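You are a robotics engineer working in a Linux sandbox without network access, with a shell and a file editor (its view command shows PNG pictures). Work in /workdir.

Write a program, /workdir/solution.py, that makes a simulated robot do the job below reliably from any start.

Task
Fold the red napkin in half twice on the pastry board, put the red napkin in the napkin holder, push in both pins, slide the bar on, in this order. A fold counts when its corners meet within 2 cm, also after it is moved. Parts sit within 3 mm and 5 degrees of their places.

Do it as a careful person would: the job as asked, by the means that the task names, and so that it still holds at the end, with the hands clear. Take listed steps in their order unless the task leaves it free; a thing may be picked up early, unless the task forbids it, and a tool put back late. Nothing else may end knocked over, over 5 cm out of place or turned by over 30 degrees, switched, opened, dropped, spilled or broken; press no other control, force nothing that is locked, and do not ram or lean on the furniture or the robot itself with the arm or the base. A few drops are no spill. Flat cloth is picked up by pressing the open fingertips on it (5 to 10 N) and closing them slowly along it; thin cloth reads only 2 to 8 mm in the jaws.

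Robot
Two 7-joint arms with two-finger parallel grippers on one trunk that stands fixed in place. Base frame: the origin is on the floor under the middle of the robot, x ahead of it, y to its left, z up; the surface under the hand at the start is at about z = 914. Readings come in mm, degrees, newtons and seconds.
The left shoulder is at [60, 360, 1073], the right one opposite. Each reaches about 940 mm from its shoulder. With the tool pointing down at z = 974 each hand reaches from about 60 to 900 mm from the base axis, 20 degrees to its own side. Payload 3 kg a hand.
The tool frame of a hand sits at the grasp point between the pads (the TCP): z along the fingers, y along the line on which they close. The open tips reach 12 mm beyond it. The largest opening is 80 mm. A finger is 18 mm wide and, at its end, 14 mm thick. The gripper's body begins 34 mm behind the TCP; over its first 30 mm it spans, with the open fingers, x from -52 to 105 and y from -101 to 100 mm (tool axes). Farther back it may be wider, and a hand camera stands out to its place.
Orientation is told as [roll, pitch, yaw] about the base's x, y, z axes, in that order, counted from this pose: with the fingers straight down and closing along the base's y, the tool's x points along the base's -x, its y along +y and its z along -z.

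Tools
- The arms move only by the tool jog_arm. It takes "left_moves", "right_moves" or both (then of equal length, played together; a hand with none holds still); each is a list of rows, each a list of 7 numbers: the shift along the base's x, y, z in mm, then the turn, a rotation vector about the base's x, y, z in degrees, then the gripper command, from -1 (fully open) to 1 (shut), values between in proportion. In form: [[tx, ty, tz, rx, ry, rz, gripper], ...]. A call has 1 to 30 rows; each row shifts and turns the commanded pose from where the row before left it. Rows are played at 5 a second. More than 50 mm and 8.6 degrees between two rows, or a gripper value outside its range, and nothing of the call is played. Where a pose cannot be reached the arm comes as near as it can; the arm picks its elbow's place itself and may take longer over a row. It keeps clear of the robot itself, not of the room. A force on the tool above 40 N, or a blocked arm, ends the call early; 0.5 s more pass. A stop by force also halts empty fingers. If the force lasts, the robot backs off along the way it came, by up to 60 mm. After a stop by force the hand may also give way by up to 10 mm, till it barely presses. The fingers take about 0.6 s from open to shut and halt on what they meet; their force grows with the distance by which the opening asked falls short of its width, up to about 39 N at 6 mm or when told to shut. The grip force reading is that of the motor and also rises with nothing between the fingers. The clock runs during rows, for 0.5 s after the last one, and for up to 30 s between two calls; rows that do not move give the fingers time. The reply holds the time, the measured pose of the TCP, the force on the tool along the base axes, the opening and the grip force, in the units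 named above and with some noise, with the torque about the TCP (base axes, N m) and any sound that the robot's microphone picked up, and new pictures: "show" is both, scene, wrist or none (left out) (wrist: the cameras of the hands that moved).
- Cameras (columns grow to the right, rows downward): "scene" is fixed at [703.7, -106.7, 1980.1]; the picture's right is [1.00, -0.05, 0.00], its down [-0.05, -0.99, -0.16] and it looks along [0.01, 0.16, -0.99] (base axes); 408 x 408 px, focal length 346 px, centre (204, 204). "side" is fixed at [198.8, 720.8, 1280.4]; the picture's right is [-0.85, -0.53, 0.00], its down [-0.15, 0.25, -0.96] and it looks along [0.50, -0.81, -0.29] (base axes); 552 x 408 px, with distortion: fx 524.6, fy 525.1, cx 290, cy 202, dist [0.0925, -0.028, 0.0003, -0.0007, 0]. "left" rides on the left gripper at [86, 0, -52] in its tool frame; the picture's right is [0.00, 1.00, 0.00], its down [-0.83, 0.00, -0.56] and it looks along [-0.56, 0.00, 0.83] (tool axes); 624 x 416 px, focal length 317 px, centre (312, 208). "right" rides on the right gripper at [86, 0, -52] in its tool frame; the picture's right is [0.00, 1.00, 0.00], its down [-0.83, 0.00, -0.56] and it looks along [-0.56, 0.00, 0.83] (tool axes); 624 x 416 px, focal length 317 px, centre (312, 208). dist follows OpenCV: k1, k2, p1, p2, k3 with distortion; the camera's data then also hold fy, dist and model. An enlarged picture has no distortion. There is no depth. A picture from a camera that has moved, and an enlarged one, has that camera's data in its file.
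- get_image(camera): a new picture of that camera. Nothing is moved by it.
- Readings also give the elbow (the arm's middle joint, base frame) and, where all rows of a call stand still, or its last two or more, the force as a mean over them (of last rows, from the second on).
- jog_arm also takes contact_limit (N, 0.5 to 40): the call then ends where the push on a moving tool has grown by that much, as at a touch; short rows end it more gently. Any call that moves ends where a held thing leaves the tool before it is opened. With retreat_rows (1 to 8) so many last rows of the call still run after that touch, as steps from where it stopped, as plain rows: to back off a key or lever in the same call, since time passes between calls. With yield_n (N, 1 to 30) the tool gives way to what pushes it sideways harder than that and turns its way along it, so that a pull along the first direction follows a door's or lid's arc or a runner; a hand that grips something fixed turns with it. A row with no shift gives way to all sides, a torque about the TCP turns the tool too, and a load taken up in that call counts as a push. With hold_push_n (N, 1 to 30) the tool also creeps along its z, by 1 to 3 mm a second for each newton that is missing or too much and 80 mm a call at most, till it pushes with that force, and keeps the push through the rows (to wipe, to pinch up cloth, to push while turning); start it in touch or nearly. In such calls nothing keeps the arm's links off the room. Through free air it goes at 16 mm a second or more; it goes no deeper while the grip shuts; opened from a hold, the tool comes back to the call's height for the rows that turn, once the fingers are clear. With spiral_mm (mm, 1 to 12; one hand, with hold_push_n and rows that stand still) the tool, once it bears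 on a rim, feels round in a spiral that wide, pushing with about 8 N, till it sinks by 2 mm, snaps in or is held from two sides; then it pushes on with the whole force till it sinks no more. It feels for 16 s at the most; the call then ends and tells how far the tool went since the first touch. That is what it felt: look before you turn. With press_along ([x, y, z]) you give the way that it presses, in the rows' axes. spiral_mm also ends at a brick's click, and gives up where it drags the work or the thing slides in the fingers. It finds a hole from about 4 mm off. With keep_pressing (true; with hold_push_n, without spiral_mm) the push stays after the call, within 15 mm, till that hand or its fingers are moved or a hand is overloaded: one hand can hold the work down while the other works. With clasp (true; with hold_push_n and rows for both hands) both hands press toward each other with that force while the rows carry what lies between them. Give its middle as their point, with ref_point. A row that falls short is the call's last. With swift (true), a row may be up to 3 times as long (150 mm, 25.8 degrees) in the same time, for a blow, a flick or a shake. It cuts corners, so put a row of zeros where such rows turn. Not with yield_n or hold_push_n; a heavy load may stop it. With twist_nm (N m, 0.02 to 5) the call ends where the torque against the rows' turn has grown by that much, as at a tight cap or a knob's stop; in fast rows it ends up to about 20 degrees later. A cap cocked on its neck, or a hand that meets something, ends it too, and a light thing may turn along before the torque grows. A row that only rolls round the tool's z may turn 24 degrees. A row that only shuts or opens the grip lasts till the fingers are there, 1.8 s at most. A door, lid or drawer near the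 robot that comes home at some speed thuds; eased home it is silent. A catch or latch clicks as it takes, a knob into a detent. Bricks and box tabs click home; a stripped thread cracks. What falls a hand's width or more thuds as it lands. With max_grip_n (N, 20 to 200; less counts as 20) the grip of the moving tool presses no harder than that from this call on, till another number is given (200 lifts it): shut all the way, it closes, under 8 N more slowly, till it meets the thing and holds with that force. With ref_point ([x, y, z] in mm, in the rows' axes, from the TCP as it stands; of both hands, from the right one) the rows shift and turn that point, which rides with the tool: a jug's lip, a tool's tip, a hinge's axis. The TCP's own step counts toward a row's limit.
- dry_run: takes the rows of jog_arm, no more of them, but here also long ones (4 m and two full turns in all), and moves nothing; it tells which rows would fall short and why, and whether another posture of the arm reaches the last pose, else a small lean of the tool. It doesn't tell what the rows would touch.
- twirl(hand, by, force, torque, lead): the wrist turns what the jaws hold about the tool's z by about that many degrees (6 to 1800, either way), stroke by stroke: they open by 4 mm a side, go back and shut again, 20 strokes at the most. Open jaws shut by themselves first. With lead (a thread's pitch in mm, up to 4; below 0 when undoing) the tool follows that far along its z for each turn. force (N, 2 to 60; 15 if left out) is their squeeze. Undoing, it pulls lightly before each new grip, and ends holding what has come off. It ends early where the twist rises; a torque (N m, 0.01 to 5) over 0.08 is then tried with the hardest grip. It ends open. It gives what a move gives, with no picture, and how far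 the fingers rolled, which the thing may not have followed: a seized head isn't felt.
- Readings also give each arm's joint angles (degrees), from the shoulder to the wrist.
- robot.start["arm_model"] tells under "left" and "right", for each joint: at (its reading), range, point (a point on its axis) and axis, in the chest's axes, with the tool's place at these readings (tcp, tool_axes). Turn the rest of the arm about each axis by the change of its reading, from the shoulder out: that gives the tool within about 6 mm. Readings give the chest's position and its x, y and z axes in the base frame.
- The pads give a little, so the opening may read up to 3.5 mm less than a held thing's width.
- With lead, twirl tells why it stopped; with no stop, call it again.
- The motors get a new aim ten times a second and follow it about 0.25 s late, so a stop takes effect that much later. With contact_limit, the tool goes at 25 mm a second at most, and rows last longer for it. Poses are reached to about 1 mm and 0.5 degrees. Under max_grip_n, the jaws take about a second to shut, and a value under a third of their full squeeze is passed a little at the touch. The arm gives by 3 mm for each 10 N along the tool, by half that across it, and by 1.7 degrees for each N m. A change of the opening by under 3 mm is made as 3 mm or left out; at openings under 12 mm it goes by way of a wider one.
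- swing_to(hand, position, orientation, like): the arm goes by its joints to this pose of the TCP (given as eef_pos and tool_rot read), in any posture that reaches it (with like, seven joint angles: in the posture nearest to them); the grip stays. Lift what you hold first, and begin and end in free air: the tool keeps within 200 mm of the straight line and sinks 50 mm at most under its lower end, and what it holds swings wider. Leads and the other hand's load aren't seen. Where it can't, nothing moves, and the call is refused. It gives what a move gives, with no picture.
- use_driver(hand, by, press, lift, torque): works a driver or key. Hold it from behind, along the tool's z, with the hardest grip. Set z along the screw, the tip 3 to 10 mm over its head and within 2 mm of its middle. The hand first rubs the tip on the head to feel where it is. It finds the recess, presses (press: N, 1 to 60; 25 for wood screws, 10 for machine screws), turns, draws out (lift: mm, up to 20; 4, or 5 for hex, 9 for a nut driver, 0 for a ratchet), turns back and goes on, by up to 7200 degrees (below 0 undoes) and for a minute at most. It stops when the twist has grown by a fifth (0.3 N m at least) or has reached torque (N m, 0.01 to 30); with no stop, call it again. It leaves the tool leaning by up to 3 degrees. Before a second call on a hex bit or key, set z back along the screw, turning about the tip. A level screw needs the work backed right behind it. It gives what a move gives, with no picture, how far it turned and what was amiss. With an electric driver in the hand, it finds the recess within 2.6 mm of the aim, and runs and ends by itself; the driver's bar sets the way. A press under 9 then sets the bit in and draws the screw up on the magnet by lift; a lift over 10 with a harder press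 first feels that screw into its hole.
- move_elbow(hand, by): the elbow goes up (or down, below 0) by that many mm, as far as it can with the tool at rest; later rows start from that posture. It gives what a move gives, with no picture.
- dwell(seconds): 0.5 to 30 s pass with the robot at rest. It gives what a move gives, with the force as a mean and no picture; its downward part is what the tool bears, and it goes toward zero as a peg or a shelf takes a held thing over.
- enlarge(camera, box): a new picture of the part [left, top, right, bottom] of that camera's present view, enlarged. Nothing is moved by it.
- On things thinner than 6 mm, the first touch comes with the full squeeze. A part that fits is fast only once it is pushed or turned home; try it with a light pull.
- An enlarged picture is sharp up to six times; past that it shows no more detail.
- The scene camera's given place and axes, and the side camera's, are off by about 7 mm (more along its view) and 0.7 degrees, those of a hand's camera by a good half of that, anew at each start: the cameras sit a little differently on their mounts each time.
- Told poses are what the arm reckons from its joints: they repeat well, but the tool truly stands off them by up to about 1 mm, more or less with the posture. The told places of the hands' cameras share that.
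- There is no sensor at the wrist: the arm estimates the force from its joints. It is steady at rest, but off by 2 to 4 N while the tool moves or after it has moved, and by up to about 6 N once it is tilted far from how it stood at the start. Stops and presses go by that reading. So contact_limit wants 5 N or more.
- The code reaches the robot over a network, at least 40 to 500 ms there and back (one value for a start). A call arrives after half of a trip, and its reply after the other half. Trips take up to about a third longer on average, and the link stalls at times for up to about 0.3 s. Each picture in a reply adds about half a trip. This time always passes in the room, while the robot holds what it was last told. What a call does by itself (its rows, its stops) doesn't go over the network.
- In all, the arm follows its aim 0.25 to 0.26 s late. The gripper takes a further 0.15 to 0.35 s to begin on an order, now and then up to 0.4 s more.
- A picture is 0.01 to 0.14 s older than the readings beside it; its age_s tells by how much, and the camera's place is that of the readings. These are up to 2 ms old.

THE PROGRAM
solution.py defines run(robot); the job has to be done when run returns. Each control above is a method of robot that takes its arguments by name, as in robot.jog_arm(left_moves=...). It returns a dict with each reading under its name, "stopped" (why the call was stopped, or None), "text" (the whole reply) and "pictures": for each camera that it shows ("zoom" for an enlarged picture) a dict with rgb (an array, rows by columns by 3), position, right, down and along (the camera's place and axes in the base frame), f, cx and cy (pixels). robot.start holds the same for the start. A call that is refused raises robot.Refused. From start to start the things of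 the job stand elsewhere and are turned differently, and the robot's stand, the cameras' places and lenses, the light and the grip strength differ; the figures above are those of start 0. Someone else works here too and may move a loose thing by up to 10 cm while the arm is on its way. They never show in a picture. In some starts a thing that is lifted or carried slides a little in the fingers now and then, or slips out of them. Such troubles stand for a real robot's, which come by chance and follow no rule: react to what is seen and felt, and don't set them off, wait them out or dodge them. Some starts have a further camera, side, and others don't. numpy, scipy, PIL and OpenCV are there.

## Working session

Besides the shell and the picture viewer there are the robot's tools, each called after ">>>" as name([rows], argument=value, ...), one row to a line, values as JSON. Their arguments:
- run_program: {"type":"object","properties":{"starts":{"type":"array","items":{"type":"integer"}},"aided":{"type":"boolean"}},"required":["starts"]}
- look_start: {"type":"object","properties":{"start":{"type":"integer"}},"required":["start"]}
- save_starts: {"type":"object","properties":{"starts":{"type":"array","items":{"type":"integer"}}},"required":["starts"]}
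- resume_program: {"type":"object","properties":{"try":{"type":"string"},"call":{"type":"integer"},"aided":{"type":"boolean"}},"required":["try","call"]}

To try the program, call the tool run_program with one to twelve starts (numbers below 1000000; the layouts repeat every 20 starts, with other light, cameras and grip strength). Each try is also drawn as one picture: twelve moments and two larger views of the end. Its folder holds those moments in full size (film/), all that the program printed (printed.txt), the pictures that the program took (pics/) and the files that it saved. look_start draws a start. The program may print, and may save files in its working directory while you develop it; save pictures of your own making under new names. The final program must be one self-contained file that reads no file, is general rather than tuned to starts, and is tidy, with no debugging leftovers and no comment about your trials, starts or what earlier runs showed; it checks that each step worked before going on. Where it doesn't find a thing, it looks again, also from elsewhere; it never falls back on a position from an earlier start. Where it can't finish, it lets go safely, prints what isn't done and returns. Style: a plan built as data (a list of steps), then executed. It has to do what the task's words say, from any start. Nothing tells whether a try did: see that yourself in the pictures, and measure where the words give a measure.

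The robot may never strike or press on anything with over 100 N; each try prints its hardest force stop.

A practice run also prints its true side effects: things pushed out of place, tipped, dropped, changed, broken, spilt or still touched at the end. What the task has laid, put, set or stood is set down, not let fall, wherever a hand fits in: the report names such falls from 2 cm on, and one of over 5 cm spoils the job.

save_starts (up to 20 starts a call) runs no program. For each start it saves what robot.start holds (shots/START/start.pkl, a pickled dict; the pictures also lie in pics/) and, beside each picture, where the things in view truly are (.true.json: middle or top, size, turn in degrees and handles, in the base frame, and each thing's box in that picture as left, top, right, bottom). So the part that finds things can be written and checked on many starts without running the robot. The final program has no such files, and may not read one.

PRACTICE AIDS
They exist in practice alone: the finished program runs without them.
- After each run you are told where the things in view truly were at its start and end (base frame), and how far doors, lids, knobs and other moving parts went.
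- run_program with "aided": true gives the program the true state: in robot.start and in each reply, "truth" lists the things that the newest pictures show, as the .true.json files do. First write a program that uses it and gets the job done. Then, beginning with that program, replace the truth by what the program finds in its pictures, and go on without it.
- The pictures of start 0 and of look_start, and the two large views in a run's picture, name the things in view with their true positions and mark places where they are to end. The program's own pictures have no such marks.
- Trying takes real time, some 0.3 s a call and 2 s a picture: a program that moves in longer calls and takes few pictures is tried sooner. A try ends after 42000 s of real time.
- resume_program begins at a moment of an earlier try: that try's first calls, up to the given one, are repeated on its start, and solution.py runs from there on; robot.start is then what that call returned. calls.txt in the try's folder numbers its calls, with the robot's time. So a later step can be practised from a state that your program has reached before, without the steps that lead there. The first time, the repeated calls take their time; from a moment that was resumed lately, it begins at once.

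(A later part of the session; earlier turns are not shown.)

View /workdir/v/ends.png

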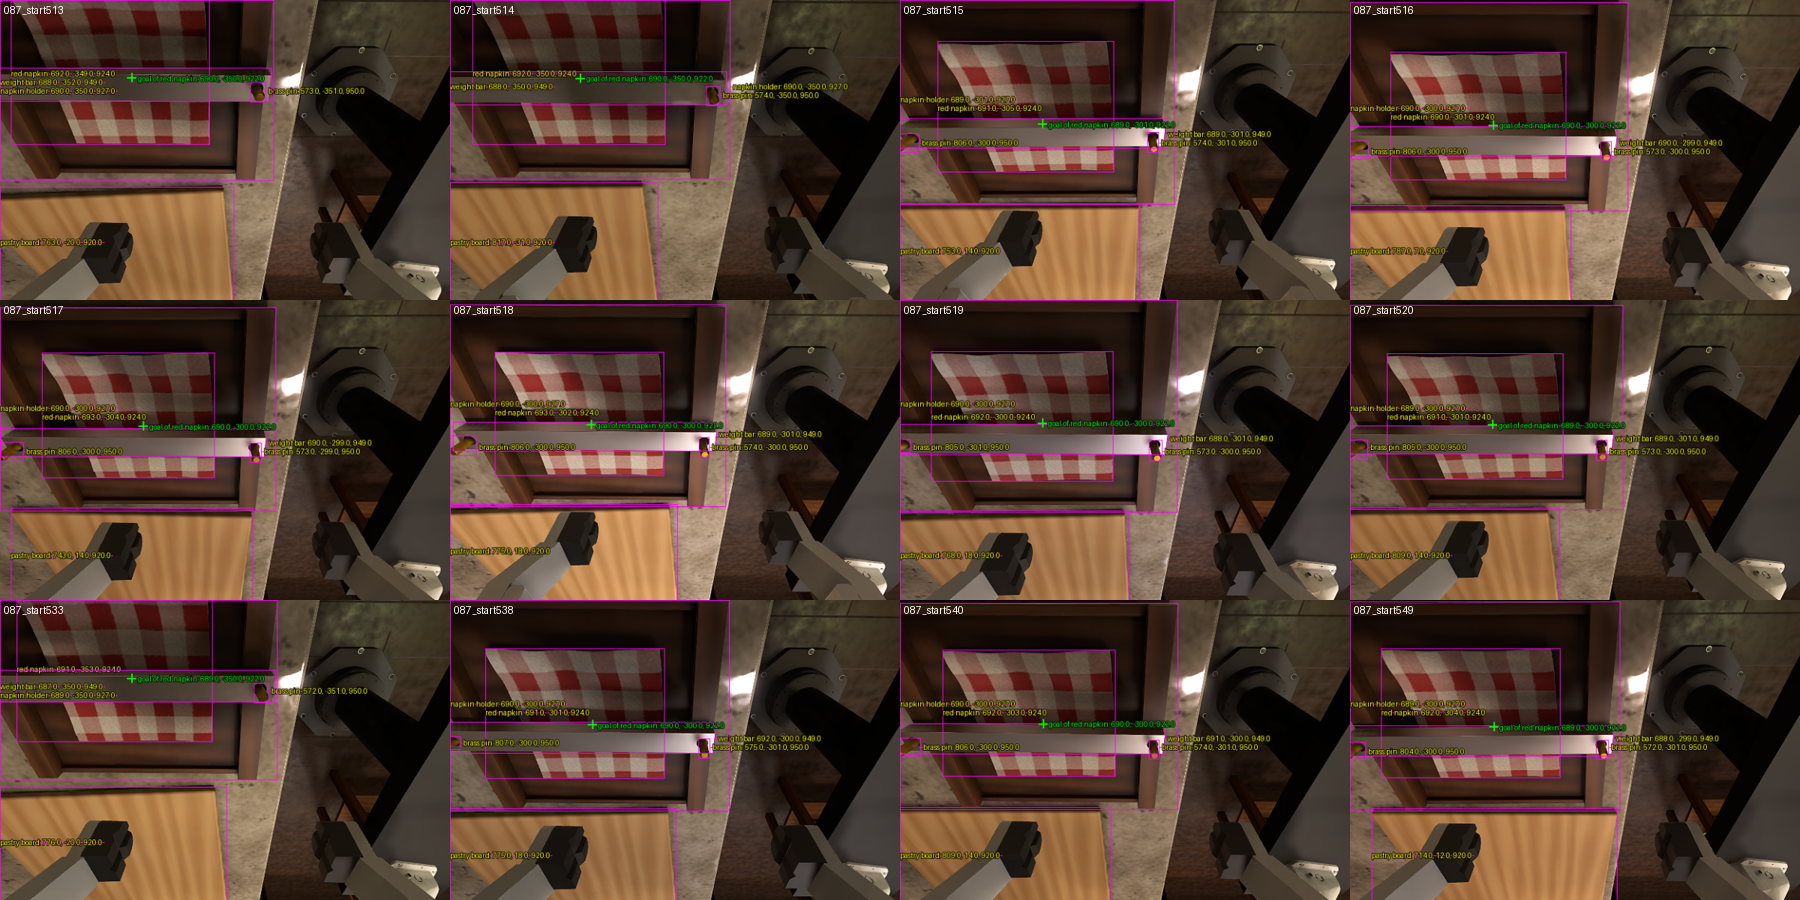

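View /workdir/runs/087_start533/film.png

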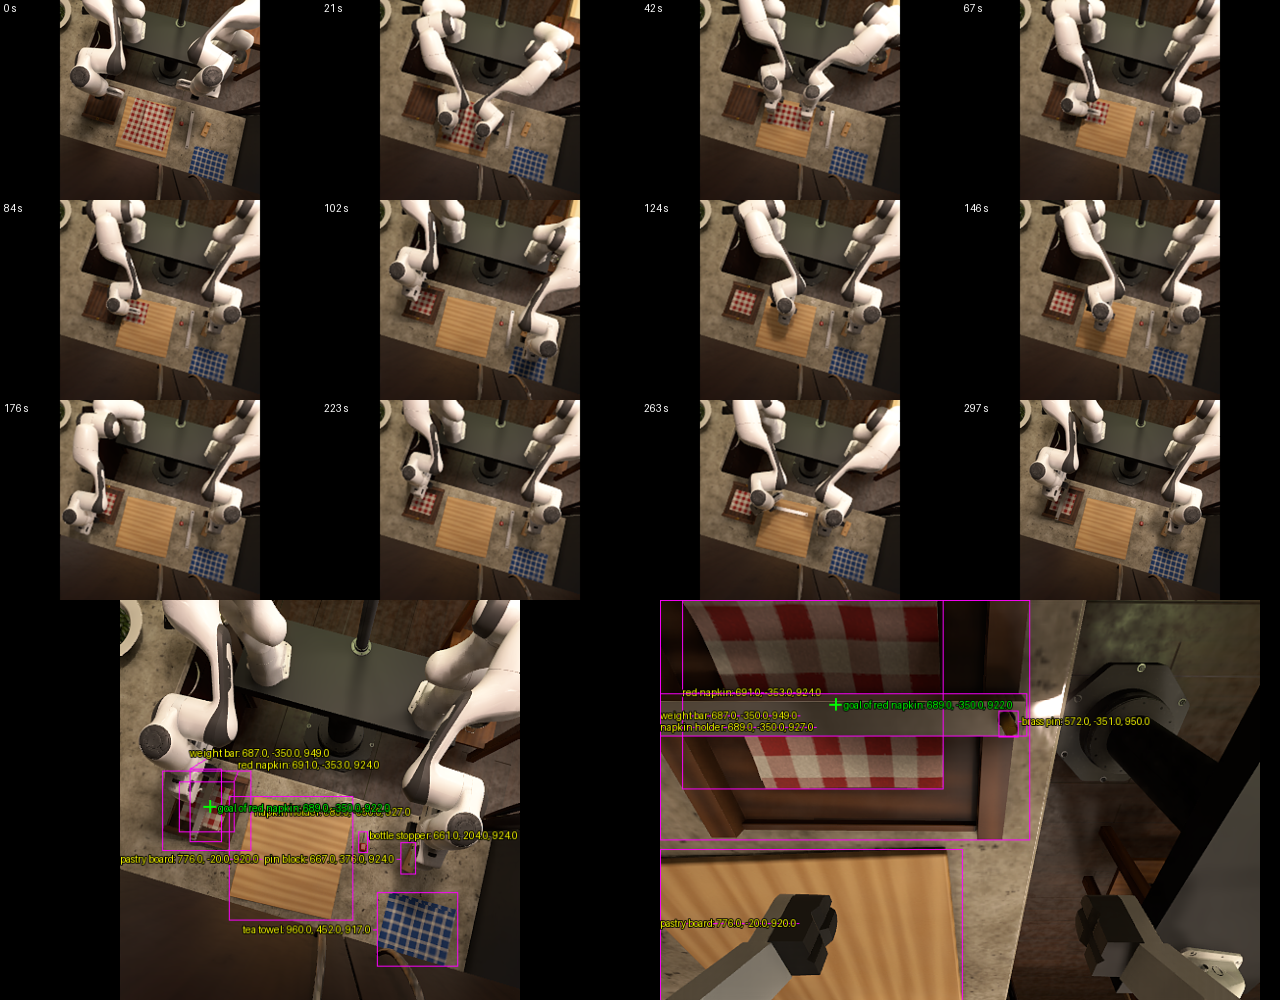

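```bash
cd /workdir && cat src/6_plan.py && cat src/5_*.py
```

```text
# ---------------------------------------------------------------- the plan

class Step(NamedTuple):
    """Actions to run in turn, and again if one fails or the goal is not seen to be reached."""
    name: str
    actions: list
    goal: Optional[Callable] = None
    tries: int = 3


PLAN = [
    Step("calibrate the hand cameras", [calibrate]),
    Step("fold the napkin in half", [fold_once], partial(measures, length=0.5, width=1)),
    Step("fold the napkin in half again", [fold_again], partial(measures, length=0.5, width=0.5)),
    Step("put the napkin in the holder", [survey, look_for_holder, carry_napkin]),
    Step("centre the napkin in the holder", [centre_napkin], centred_in_holder),
    Step("put in the far pin", [fetch_pin, partial(insert_pin, end=1)],
         partial(pin_stands, end=1), tries=20),
    Step("push the far pin home", [look_for_holder, partial(push_pin_home, end=1)]),
    Step("put in the near pin", [fetch_pin, partial(insert_pin, end=-1)],
         partial(pin_stands, end=-1), tries=20),
    Step("push the near pin home", [look_for_holder, partial(push_pin_home, end=-1)]),
    Step("slide the bar on", [fetch_bar, grip_bar, slide_bar_on], bar_is_on, tries=20),
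    Step("take the hands away", [stand_clear]),
]


def back_off(job):
    """Set down whatever is held, let go and raise the hands."""
    arms = job.arms
    for hand in HANDS:
        if arms.opening[hand] == 0:
            job.last_seen = arms.pos(hand)
        if arms.holds(hand) and arms.gap(hand) > 6.5:
            with suppress(Failed):
                arms.move({hand: (at(arms.pos(hand), OVER_PINS + 65), None)}, step=10)
                set_on_board(job, hand)
            job.last_seen = arms.pos(hand)
        if arms.holds(hand):
            lower(job, hand, COUNTER + TIP, step=4)
        arms.jaws([hand], min(80, arms.gap(hand) + 30))
        arms.attempt({hand: (at(arms.pos(hand), max(arms.pos(hand)[2], 1040)), None)})


def carry_out(job, step):
    """Tells whether the step's goal was reached."""
    job.last_seen = None
    for job.attempt in range(step.tries + 1):
        try:
            if step.goal and step.goal(job):
                return True
            if job.attempt < step.tries:
                for action in step.actions:
                    action(job)
                if not step.goal:
                    return True
        except (Failed, job.robot.Refused) as trouble:
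            print(f"{step.name}: {trouble}")
            back_off(job)
            if isinstance(trouble, Lost):
                break
    return False


def run(robot):
    job = Job(robot)
    for number, step in enumerate(PLAN):
        if not carry_out(job, step):
            print("Not done:", "; ".join(left.name for left in PLAN[number:]))
            return
    print("Done.")
# ---------------------------------------------------------------- the pins and the bar

CARRY = COUNTER + 44    # the height at which a part's underside clears what lies on the counter
OVER_PINS = HOLDER_TOP + PIN_SHOWING[HOLDER_TOP] + 10
PIN_HOLD = 45           # from a pin's foot to the TCP
PIN_SAG = 22            # how far a pin can slide down and still be held
BAR_HOLD = 15           # from the bar's underside to the TCP
BAR_MEAN = (BAR_WIDTH + BAR_HEIGHT) / 2     # a bar that reads narrower lies on its side
SEARCH_SPOTS = [(700, 350), (620, 450), (790, 430), (600, 290), (790, 250), (690, 530),
                (680, 120), (680, -80), (660, -260), (660, -420), (830, 60), (830, -200)]


def relay(job):
    """A spot on the board that both hands reach."""
    return job.board.point(70 - BOARD_SIZE / 2)


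def socket(job, end):
    return at(job.holder.point(end * PIN_SPACING / 2), HOLDER_TOP)


def ground(job, bar):
    """About how high the bar's middle lies, were it there. It may lean on the board's edge."""
    if job.holder.margin(bar.centre) > -20:
        return (HOLDER_FLOOR + HOLDER_TOP) / 2
    if job.board.margin(bar.centre) > 0:
        return BOARD_TOP
    leans = any(job.board.margin(bar.point(along)) > 10 for along in (-70, 70))
    return COUNTER + 7 if leans else COUNTER


def search(job, height, finder):
    """Hold the nearer hand over one spot after another till finder(job, hand) gives something."""
    spots = SEARCH_SPOTS
    if job.last_seen is not None:
        look_at_board(job)
        spots = [job.last_seen, *sorted(spots, key=lambda spot: norm(spot - job.last_seen[:2]))]
    for z, spot in itertools.product((height, height - 35), spots):
        hand, p = LEFT if spot[1] > 0 else RIGHT, at(spot, z)
        job.arms.opening[hand] = 80
        with suppress(Failed):
            job.arms.move({hand: (p, reaching(hand, p + 40 * X, -90 * SIDE[hand])),
                           OTHER[hand]: aside(OTHER[hand])})
            return hand, finder(job, hand)
    raise Lost("the part is nowhere to be seen")


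def nearest(points, p, within, name):
    best = min(points, key=lambda q: norm((q - p)[:2]), default=None)
    if best is None or norm((best - p)[:2]) > within:
        raise Failed(f"{name} is not where it should be")
    return best


def exact_socket(view, guess):
    return nearest(find_rings([view], Rect(guess, 0, 40, 40), 0.2), guess, 8, "the socket")


def lower(job, hand, z, limit=7, step=2):
    """Go down toward a height till something is met. Gives the height that is reached."""
    arms = job.arms
    arms.attempt({hand: (at(arms.aim[hand][0], z), None)}, step, contact_limit=limit)
    return arms.pos(hand)[2]


def check_width(job, hand, width):
    if abs(job.arms.gap(hand) - width) > 3.5:
        raise Failed(f"the part is not in the {hand} hand")


def take(job, hand, width, z):
    """Shut the fingers on a part and lift it."""
    job.arms.jaws([hand], 0)
    check_width(job, hand, width)
    job.arms.move({hand: (at(job.arms.aim[hand][0], z), None)}, step=12)


def let_go(job, hand, rise):
    job.arms.jaws([hand], max(32, job.arms.gap(hand) + 10))
    job.arms.shift({hand: rise * Z}, step=20)


def set_on_board(job, hand, yaw=-90):
    """Set the held part down at the relay spot, by feel."""
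    arms, spot, width = job.arms, relay(job), job.arms.gap(hand)
    arms.move({hand: (at(spot, arms.aim[hand][0][2]), tool(job.board.yaw + yaw * SIDE[hand]))}, 30)
    check_width(job, hand, width)
    lower(job, hand, COUNTER + TIP - 4, limit=8)
    job.last_seen = spot
    let_go(job, hand, 45)


def grip_pin(job, hand, foot):
    """Home in on an upright pin, take it by its top and lift it clear."""
    arms, top = job.arms, foot[2] + PIN_SHOWING[foot[2]]
    arms.opening[hand] = 32
    for _ in range(4):
        arms.move({hand: (at(foot, top + 32), tool(-90 * SIDE[hand]))})
        guess, foot = foot, nearest(upright_pins(job.view(hand), foot[2]), foot, 150, "the pin")
        if norm(foot - guess) < 8:
            break
    arms.move({hand: (at(foot, top + 17), None)}, step=20)
    arms.settle([hand])
    z = top - PIN_LENGTH + PIN_HOLD
    if lower(job, hand, z, limit=10, step=3) > z + 4:
        raise Failed("the fingers do not get round the pin")
    take(job, hand, 2 * PIN_RADIUS, BLOCK_TOP + PIN_SAG + PIN_HOLD)


def surfaced(job, pin, eye):
    """A lying pin that seems sunk into its support, drawn back along the line of sight."""
    supports = [(job.board, BOARD_TOP), (job.holder, HOLDER_FLOOR)]
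    under = next((z for area, z in supports if area.margin(pin.centre) > 10), COUNTER)
    share = min(1, (eye[2] - under - PIN_RADIUS) / (eye[2] - pin.centre[2]))
    return pin._replace(centre=eye + (pin.centre - eye) * share)


def look_for_pin(job, hand):
    """A pin that is not yet in the holder. Seen from above, an upright one has no length.

    It takes two views, since in a single one a lying pin can pass for an upright one.
    """
    views = []
    for by in (-35, 70):
        job.arms.shift({hand: by * X})
        views.append(job.view(hand))
    feet = [p for ground in (BOARD_TOP, BLOCK_TOP)
            for p, q in itertools.product(*[upright_pins(view, ground) for view in views])
            if norm(p - q) < 7 and (job.board.margin(p) > 0) == (ground == BOARD_TOP)
            and min(norm(p - socket(job, end)) for end in (-1, 1)) > 20]
    if feet:
        return Rect(min(feet, key=lambda p: norm(p - relay(job))), 0)
    return surfaced(job, lying_pin(*views), (views[0].eye + views[1].eye) / 2)


def reach_down(job, hand, spot, axes, opening):
    """Bring the open fingertips down beside a lying pin. Tells whether they got low enough."""
    arms, drop = job.arms, tip_drop(axes, opening)
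    arms.opening[hand] = opening
    arms.move({hand: (spot + 75 * Z, axes)})
    arms.move({hand: (spot + (drop + 26) * Z, None)}, step=20)
    arms.settle([hand])
    tips = lower(job, hand, spot[2] + drop - 12) - drop
    arms.move({hand: (arms.pos(hand) + 0.7 * Z, None)})
    return tips < spot[2] + 2


def bring_lying_pin(job, hand, pin):
    """Take a lying pin to the board, by its sides or its ends, as things beside it allow."""
    grips = [(pin.point(along), 0, 2 * PIN_RADIUS) for along in (0, 18, -18)]
    grips += [(pin.point(0, beside), -90, PIN_LENGTH) for beside in (0, 7, -7)]
    for spot, by, width in grips:
        yaw = wrap(pin.yaw + by + 90, 180) - 90 * SIDE[hand]
        if reach_down(job, hand, spot, reaching(hand, spot, yaw), width + 12):
            take(job, hand, width, CARRY + TIP)
            return set_on_board(job, hand, by)
    raise Failed("the fingers do not get down to the pin")


def stand_up_pin(job, hand, pin):
    """Take a lying pin by one end and swing the hand till the pin stands near the board's edge."""
    arms, side, lean = job.arms, SIDE[hand], 12
    yaw = wrap(pin.yaw + 110 * side, 180) - 110 * side
    if not reach_down(job, hand, pin.centre - 22 * toward(yaw), tool(yaw, lean), 28):
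        raise Failed("the fingers do not get down to the pin")
    take(job, hand, 2 * PIN_RADIUS, BOARD_TOP + 30)
    spot = job.board.point(25 - BOARD_SIZE / 2, 40 * side)
    arms.move({hand: (spot + 30 * Z, tool(180, lean))})
    arms.move({hand: (spot + 58 * Z, tool(180, lean - 45))})
    arms.move({hand: (spot + 62 * Z, tool(180, lean - 90))})
    arms.settle([hand])
    lower(job, hand, BOARD_TOP + 38, limit=6, step=1)
    arms.jaws([hand], 32)
    job.last_seen = spot
    arms.move({hand: (spot + vec(-25, 0, 56), spot + vec(-25, 0, 120), None)}, step=15)
    arms.move({hand: (spot + 130 * Z, tool(180))})
    arms.move({hand: (spot + 130 * Z, tool(-90 * side))})


def fetch_pin(job):
    """Stand a pin on the board, out of the block or from wherever it has fallen."""
    for _ in range(5):
        hand, pin = search(job, 1080, look_for_pin)
        job.last_seen = pin.centre
        handy = job.board.margin(pin.centre) > 25 and norm(pin.centre - relay(job)) < 65
        if not pin.length:
            if not handy:
                grip_pin(job, hand, pin.centre)
                set_on_board(job, hand)
            return
        (stand_up_pin if handy else bring_lying_pin)(job, hand, pin)
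    raise Failed("the pin does not stay upright")


def insert_pin(job, end):
    """The right hand takes the pin from the board and feeds it into a socket."""
    arms, rim, goal = job.arms, HOLDER_TOP + PIN_HOLD, socket(job, end)
    arms.move({LEFT: aside(LEFT), RIGHT: (at(relay(job) - 100 * Y, 1040), tool(90))})
    grip_pin(job, RIGHT, at(job.last_seen, BOARD_TOP))
    for _ in range(3):
        arms.move({RIGHT: (at(goal, rim + 28), None)}, step=30)
        view, guess = job.view(RIGHT), goal
        rings = find_rings([view], Rect(guess, 0, 240, 240), 1.0)
        goal = exact_socket(view, nearest(rings, guess, 112, "the socket"))
        if norm(goal - guess) < 8:
            break
    arms.move({RIGHT: (at(goal, rim + PIN_SAG), None)}, step=15)
    arms.settle([RIGHT])
    check_width(job, RIGHT, 2 * PIN_RADIUS)
    if lower(job, RIGHT, rim - SOCKET_DEPTH + 2) > rim - 5:
        arms.feel_in(RIGHT)
    if arms.pos(RIGHT)[2] > rim - 1.2:
        raise Failed("the pin does not enter its socket")
    let_go(job, RIGHT, 45)


def pin_stands(job, end):
    """Whether a pin stands in the near (-1) or the far socket."""
    view = look_for_holder(job)
    return fit_pin(view, socket(job, end), any_contrast)[1] > 0.7


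def push_pin_home(job, end):
    """Press on the pin's head with shut fingers; their height tells whether it is home."""
    arms, head = job.arms, socket(job, end) + PIN_SHOWING[HOLDER_TOP] * Z
    arms.opening[RIGHT] = 0
    arms.move({RIGHT: (head + (TIP + 20) * Z, tool(90))})
    proud = lower(job, RIGHT, head[2] + TIP - 12, limit=26, step=3) - TIP - head[2]
    arms.shift({RIGHT: 40 * Z})
    if not -5 < proud < 2:
        raise Failed(f"the pin's head is {proud:.0f} mm from its place")


def reach_round_bar(job, hand, spot, axes):
    """Lower the open fingers round the bar. Tells whether they got down; if not, they go up."""
    arms, z = job.arms, spot[2] + BAR_HOLD
    arms.opening[hand] = 32
    arms.move({hand: (spot + 60 * Z, axes)})
    arms.move({hand: (spot + 38 * Z, None)})
    arms.settle([hand])
    if lower(job, hand, z, limit=10, step=3) < z + 5:
        return True
    arms.move({hand: (spot + 90 * Z, None)})
    return False


def look_for_bar(job, hand):
    """The bar, if it is in view, as a second look from close by shows it."""
    bar = find_bar(job.view(hand), partial(ground, job))
    for _ in range(3):
        across = wrap(bar.yaw + 90 + 45 * SIDE[hand], 180) - 45 * SIDE[hand]
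        p = bar.centre - 30 * toward(across) + 125 * Z
        job.arms.move({hand: (p, reaching(hand, p, across))})
        guess, bar = bar, find_bar(job.view(hand), partial(ground, job), bar.centre)
        if norm(bar.centre - guess.centre) < 15:
            return bar
    raise Failed("the bar is not where it seemed to be")


def tip_bar_over(job, hand):
    """Tilt a bar that lies on its side at the relay spot, then nudge it over in a loose grip."""
    arms, board = job.arms, job.board
    edge = relay(job) - BAR_HEIGHT / 2 * board.u
    hold = BAR_HEIGHT / 2 * board.u + (BAR_WIDTH + 3) * Z
    arms.move({hand: (edge + hold, None)}, step=12)
    arms.jaws([hand], 0)
    check_width(job, hand, BAR_HEIGHT)
    tilts = [turn(-angle * board.w) for angle in (14, 28)]
    arms.move({hand: (*[edge + tilt @ hold for tilt in tilts], tilts[-1] @ arms.aim[hand][1])})
    arms.opening[hand] = BAR_HEIGHT
    arms.attempt({hand: (arms.aim[hand][0] - 24 * board.u, None)}, step=2, open_to=28)
    arms.shift({hand: 30 * Z - 25 * board.u}, step=6)


def draw_bar_in(job, hand, bar, yaw):
    """Slide the bar by its nearer end till an upright hand reaches its middle."""
    way = at(SHOULDER[hand] - bar.centre, 0)
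    spot = bar.point(100 * bar.u @ unit(way))
    if reach_round_bar(job, hand, spot, reaching(hand, spot + 60 * Z, yaw)):
        job.arms.jaws([hand], 0)
        check_width(job, hand, BAR_MEAN)
        job.arms.shift({hand: unit(way) * (norm(way) - UPRIGHT_REACH + 15)}, step=8)
        let_go(job, hand, 60)


def pick_up_bar(job):
    """Take the bar as near its middle as the things beside it allow. Gives hand and place."""
    for place in (0, 0, 25, -25, 45, -45):
        hand, bar = search(job, 1120, look_for_bar)
        job.last_seen = bar.centre
        yaw = wrap(bar.yaw + 60 * SIDE[hand], 180) - 60 * SIDE[hand]
        if norm((bar.point(place) - SHOULDER[hand])[:2]) > UPRIGHT_REACH:
            if bar.centre[1] * SIDE[hand] > 0:
                draw_bar_in(job, hand, bar, yaw)
        elif reach_round_bar(job, hand, bar.point(place), tool(yaw)):
            by_the_pins = job.holder.margin(bar.centre) > -60
            take(job, hand, BAR_MEAN, BAR_HOLD + (OVER_PINS if by_the_pins else CARRY))
            return hand, place
    raise Failed("the fingers do not get round the bar")


def swing_out(job):
    """Draw the bar out along itself and swing it to the board, round what lies in between."""
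    arms, start, radius = job.arms, job.arms.aim[LEFT][0], UPRIGHT_REACH - 45
    out, over = [at(SHOULDER[LEFT] + radius * unit(at(p - SHOULDER[LEFT], 0)), start[2])
                 for p in (start + 100 * X, job.board.point(0, BOARD_SIZE / 2 - 70))]
    arms.move({LEFT: (out, None)}, step=30)
    arms.move({LEFT: (over, tool(job.board.yaw - 90))}, step=30)
    check_width(job, LEFT, BAR_MEAN)


def fetch_bar(job):
    """Lay the bar across the board, with its middle at the relay spot and its holes upright."""
    for _ in range(4):
        hand, place = pick_up_bar(job)
        flat = job.arms.gap(hand) > BAR_MEAN
        crosswise = abs(job.arms.aim[hand][1][0, 0]) > 0.7
        if hand == LEFT and crosswise and job.board.margin(job.last_seen) < -60:
            swing_out(job)
        set_on_board(job, hand)
        if not flat:
            tip_bar_over(job, hand)
        elif place == 0:
            return
    raise Failed("the bar stays on its side")


def grip_bar(job):
    """The right hand takes the bar by its very middle, while the left one watches its end."""
    arms, spot = job.arms, relay(job)
    arms.opening.update({LEFT: 80, RIGHT: 32})
    arms.move({LEFT: (spot + vec(0, 215, 150), tool(-90)),
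               RIGHT: (at(spot - 120 * Y, 1040), tool(50))})
    arms.move({RIGHT: (spot + vec(-35, 0, BAR_HEIGHT + 68), tool(0))})
    before = job.view(LEFT)
    bar = bar_on_board(job.view(RIGHT), spot)
    if (not reach_round_bar(job, RIGHT, bar.centre, tool(wrap(bar.yaw - 90, 180) + 90))
            or same_end(before, job.view(LEFT), bar) < 0.6):
        raise Failed("the bar has been moved")
    take(job, RIGHT, BAR_WIDTH, BAR_HOLD + HOLDER_TOP + 8)


def slide_bar_on(job):
    """Lower the bar over both pins, with a small circling as it meets their heads.

    Bar and pins are each seen a quarter turn before the hand's pose at them, so that what is
    left of the camera's error cancels. The pins' known spacing gives the scale.
    """
    arms, home, above = job.arms, HOLDER_TOP + BAR_HOLD, OVER_PINS + BAR_HOLD
    way = [(190, arms.aim[RIGHT][0][2]), (140, above), (-40, above)]
    arms.move({RIGHT: (*[at(job.holder.point(0, y), z) for y, z in way],
                       tool(job.holder.yaw + 90))}, step=30)
    view = job.view(RIGHT)
    job.holder = find_holder([view])
    near, far = [exact_socket(view, socket(job, end)) for end in (-1, 1)]
    middle = view.eye + ((near + far) / 2 - view.eye) * PIN_SPACING / norm(far - near)
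    arms.move({RIGHT: (at(middle, above - 2), tool(heading(far - near) + 180))})
    arms.settle([RIGHT])
    check_width(job, RIGHT, BAR_WIDTH)
    heads = home + PIN_SHOWING[HOLDER_TOP]
    circling = [at(middle + 2.5 * toward(45 * k), heads - 1 - k / 3) for k in range(16)]
    arms.move({RIGHT: (at(middle, heads - 1), *circling, at(middle, heads - 6), None)}, step=4)
    if lower(job, RIGHT, home - 4, limit=9) > home + 4:
        arms.feel_in(RIGHT)
    if arms.pos(RIGHT)[2] > home + 8:
        raise Failed("the bar does not slide down the pins")
    let_go(job, RIGHT, 60)


def bar_is_on(job):
    job.arms.opening[RIGHT] = 80
    job.arms.move({RIGHT: (at(job.holder.point(0, -30), 1095), tool(90)), LEFT: aside(LEFT)})
    view = job.view(RIGHT)
    face = Rect(at(job.holder.centre, HOLDER_TOP + BAR_HEIGHT), job.holder.yaw, BAR_LENGTH,
                BAR_WIDTH)
    return bar_likeness(view, face) > 2


def stand_clear(job):
    job.arms.opening.update(dict.fromkeys(HANDS, 80))
    job.arms.move({h: aside(h) for h in HANDS})
```

```bash
cd /workdir && cat src/2_*.py; ls src; cat dev/vary0.py; cat build.py
```

```text
# ---------------------------------------------------------------- motion

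class Arms:
    """Moves the hands to absolute poses, keeping track of what they were last told."""

    def __init__(self, robot):
        self.robot = robot
        self.reply = robot.start
        self.aim = {h: self.pose(h) for h in HANDS}
        self.opening = dict.fromkeys(HANDS, 80)

    def pos(self, hand):
        return vec(*self.reply[hand + "_eef_pos"])

    def pose(self, hand):
        angles = self.reply[hand + "_tool_rot"]
        return self.pos(hand), Rotation.from_euler("xyz", angles, degrees=True).as_matrix() @ DOWN

    def gap(self, hand):
        return self.reply[hand + "_finger_gap"]

    def load(self, hand):
        return self.reply[hand + "_contact_force"][2]

    def holds(self, hand):
        return self.opening[hand] == 0 and self.gap(hand) > EMPTY_GAP

    def play(self, paths, open_to=None, **options):
        """Play equally long lists of poses. Tells whether the hands got to their end.

        With open_to, the jaws open evenly on the way.
        """
        count = len(next(iter(paths.values())))
        grips = {h: 1 - np.linspace(self.opening[h], open_to or self.opening[h], count + 1)[1:] / 40
                 for h in paths}
        self.opening.update({h: open_to or self.opening[h] for h in paths})
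        for first in range(0, count, 30):
            moves = {}
            for hand, path in paths.items():
                poses = [self.aim[hand]] + path[first:first + 30]
                moves[hand + "_moves"] = [
                    np.r_[q - p, turn_between(a, b), grip].tolist()
                    for (p, a), (q, b), grip in zip(poses, poses[1:], grips[hand][first:])]
                self.aim[hand] = poses[-1]
            self.reply = self.robot.jog_arm(**moves, **options)
            astray = any(norm(self.aim[h][0] - self.pos(h)) > 22 for h in paths)
            if self.reply["stopped"] or "out of reach" in self.reply["text"] or astray:
                self.aim.update({h: self.pose(h) for h in paths})
                return False
        return True

    def attempt(self, goals, step=40.0, turn_step=8.2, **options):
        """Take each hand through (waypoints..., end axes or None) in straight lines."""
        routes = {h: [self.aim[h][0], *goal[:-1]] for h, goal in goals.items()}
        turns = {h: np.zeros(3) if goal[-1] is None else turn_between(self.aim[h][1], goal[-1])
                 for h, goal in goals.items()}
        legs = np.max([np.linalg.norm(np.diff(r, axis=0), axis=1) for r in routes.values()], 0)
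        legs += 1e-3
        rows = max(legs.sum() / step, max(norm(t) for t in turns.values()) / turn_step)
        counts = np.ceil(rows * legs / legs.sum()).astype(int)
        paths = {}
        for hand, route in routes.items():
            points = [a + (b - a) * k / n for a, b, n in zip(route, route[1:], counts)
                      for k in range(1, n + 1)]
            paths[hand] = [(p, turn(turns[hand] * k / len(points)) @ self.aim[hand][1])
                           for k, p in enumerate(points, 1)]
        return self.play(paths, **options)

    def move(self, goals, step=40.0, **options):
        if not self.attempt(goals, step, **options):
            raise Failed(self.reply["stopped"] or "a hand fell short of its goal")

    def settle(self, hands):
        """In free air, take out what is left between the aim and the measured pose."""
        for _ in range(3):
            paths = {h: [self.aim[h]] for h in hands
                     if norm((self.aim[h][0] - self.pos(h)) * vec(1, 1, 0.5)) > 0.7
                     or norm(turn_between(self.aim[h][1], self.pose(h)[1])) > 0.35}
            if not paths:
                return
            self.aim.update({h: self.pose(h) for h in paths})
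            self.play(paths)

    def shift(self, offsets, step=40.0):
        self.move({h: (self.aim[h][0] + d, None) for h, d in offsets.items()}, step)

    def jaws(self, hands, opening, rows=1):
        self.opening.update(dict.fromkeys(hands, opening))
        self.play({h: [self.aim[h]] * rows for h in hands})

    def press(self, forces, surface, spots=None):
        """Lower the fingertips on a surface till each hand pushes with its force.

        Gives for each hand the commanded height at which it would just touch.
        """
        spots = spots or {h: self.aim[h][0] for h in forces}
        level = {h: surface + tip_drop(self.aim[h][1], self.opening[h]) for h in forces}
        self.move({h: (at(spots[h], level[h] + 22), at(spots[h], level[h] + 5), None)
                   for h in forces}, step=25)
        free = {h: self.load(h) for h in forces}
        down = {h: 5 + forces[h] / STIFFNESS for h in forces}
        for _ in range(6):
            self.shift({h: -Z * d for h, d in down.items()}, step=4)
            push = {h: self.load(h) - free[h] for h in forces}
            down = {h: float(np.clip((forces[h] - push[h]) / STIFFNESS, -2.5, 2.5))
                    for h in forces if not -1.5 < push[h] - forces[h] < 2}
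            if not down:
                return {h: self.aim[h][0][2] + push[h] / STIFFNESS for h in forces}
        raise Failed("the fingertips do not settle on the surface")

    def feel_in(self, hand):
        """Feel round in a small spiral till the held part drops into place."""
        self.play({hand: [self.aim[hand]] * 2}, hold_push_n=12, spiral_mm=4)
        self.aim[hand] = self.pose(hand)


1_head.py
2_arms.py
3_vision.py
4_cloth.py
5_parts.py
6_plan.py
SHOTS=[]
PROBE=[]
TRACE=['fit_mount','find_board','napkin_rect','find_holder','upright_pins','exact_socket','find_bar','bar_on_board','lying_pin','find_checks']
def VARY(key): pass
"""build.py final | dev [first last [statefile]]"""
import sys,glob
src=''.join(open(f).read() for f in sorted(glob.glob('/workdir/src/[0-9]_*.py')))
a=sys.argv[1:]
if a[0]=='dev':
    st=[open(f,'rb').read() for f in a[3:]]
    src+=f"\n\nFIRST,LAST,STATE={a[1] if len(a)>1 else 0},{a[2] if len(a)>2 else 99},{st!r}\n"+open('/workdir/dev/vary.py').read()+open('/workdir/dev/spy.py').read()
compile(src,'solution.py','exec'); open('/workdir/solution.py','w').write(src); print(len(src.splitlines()),'lines')
```

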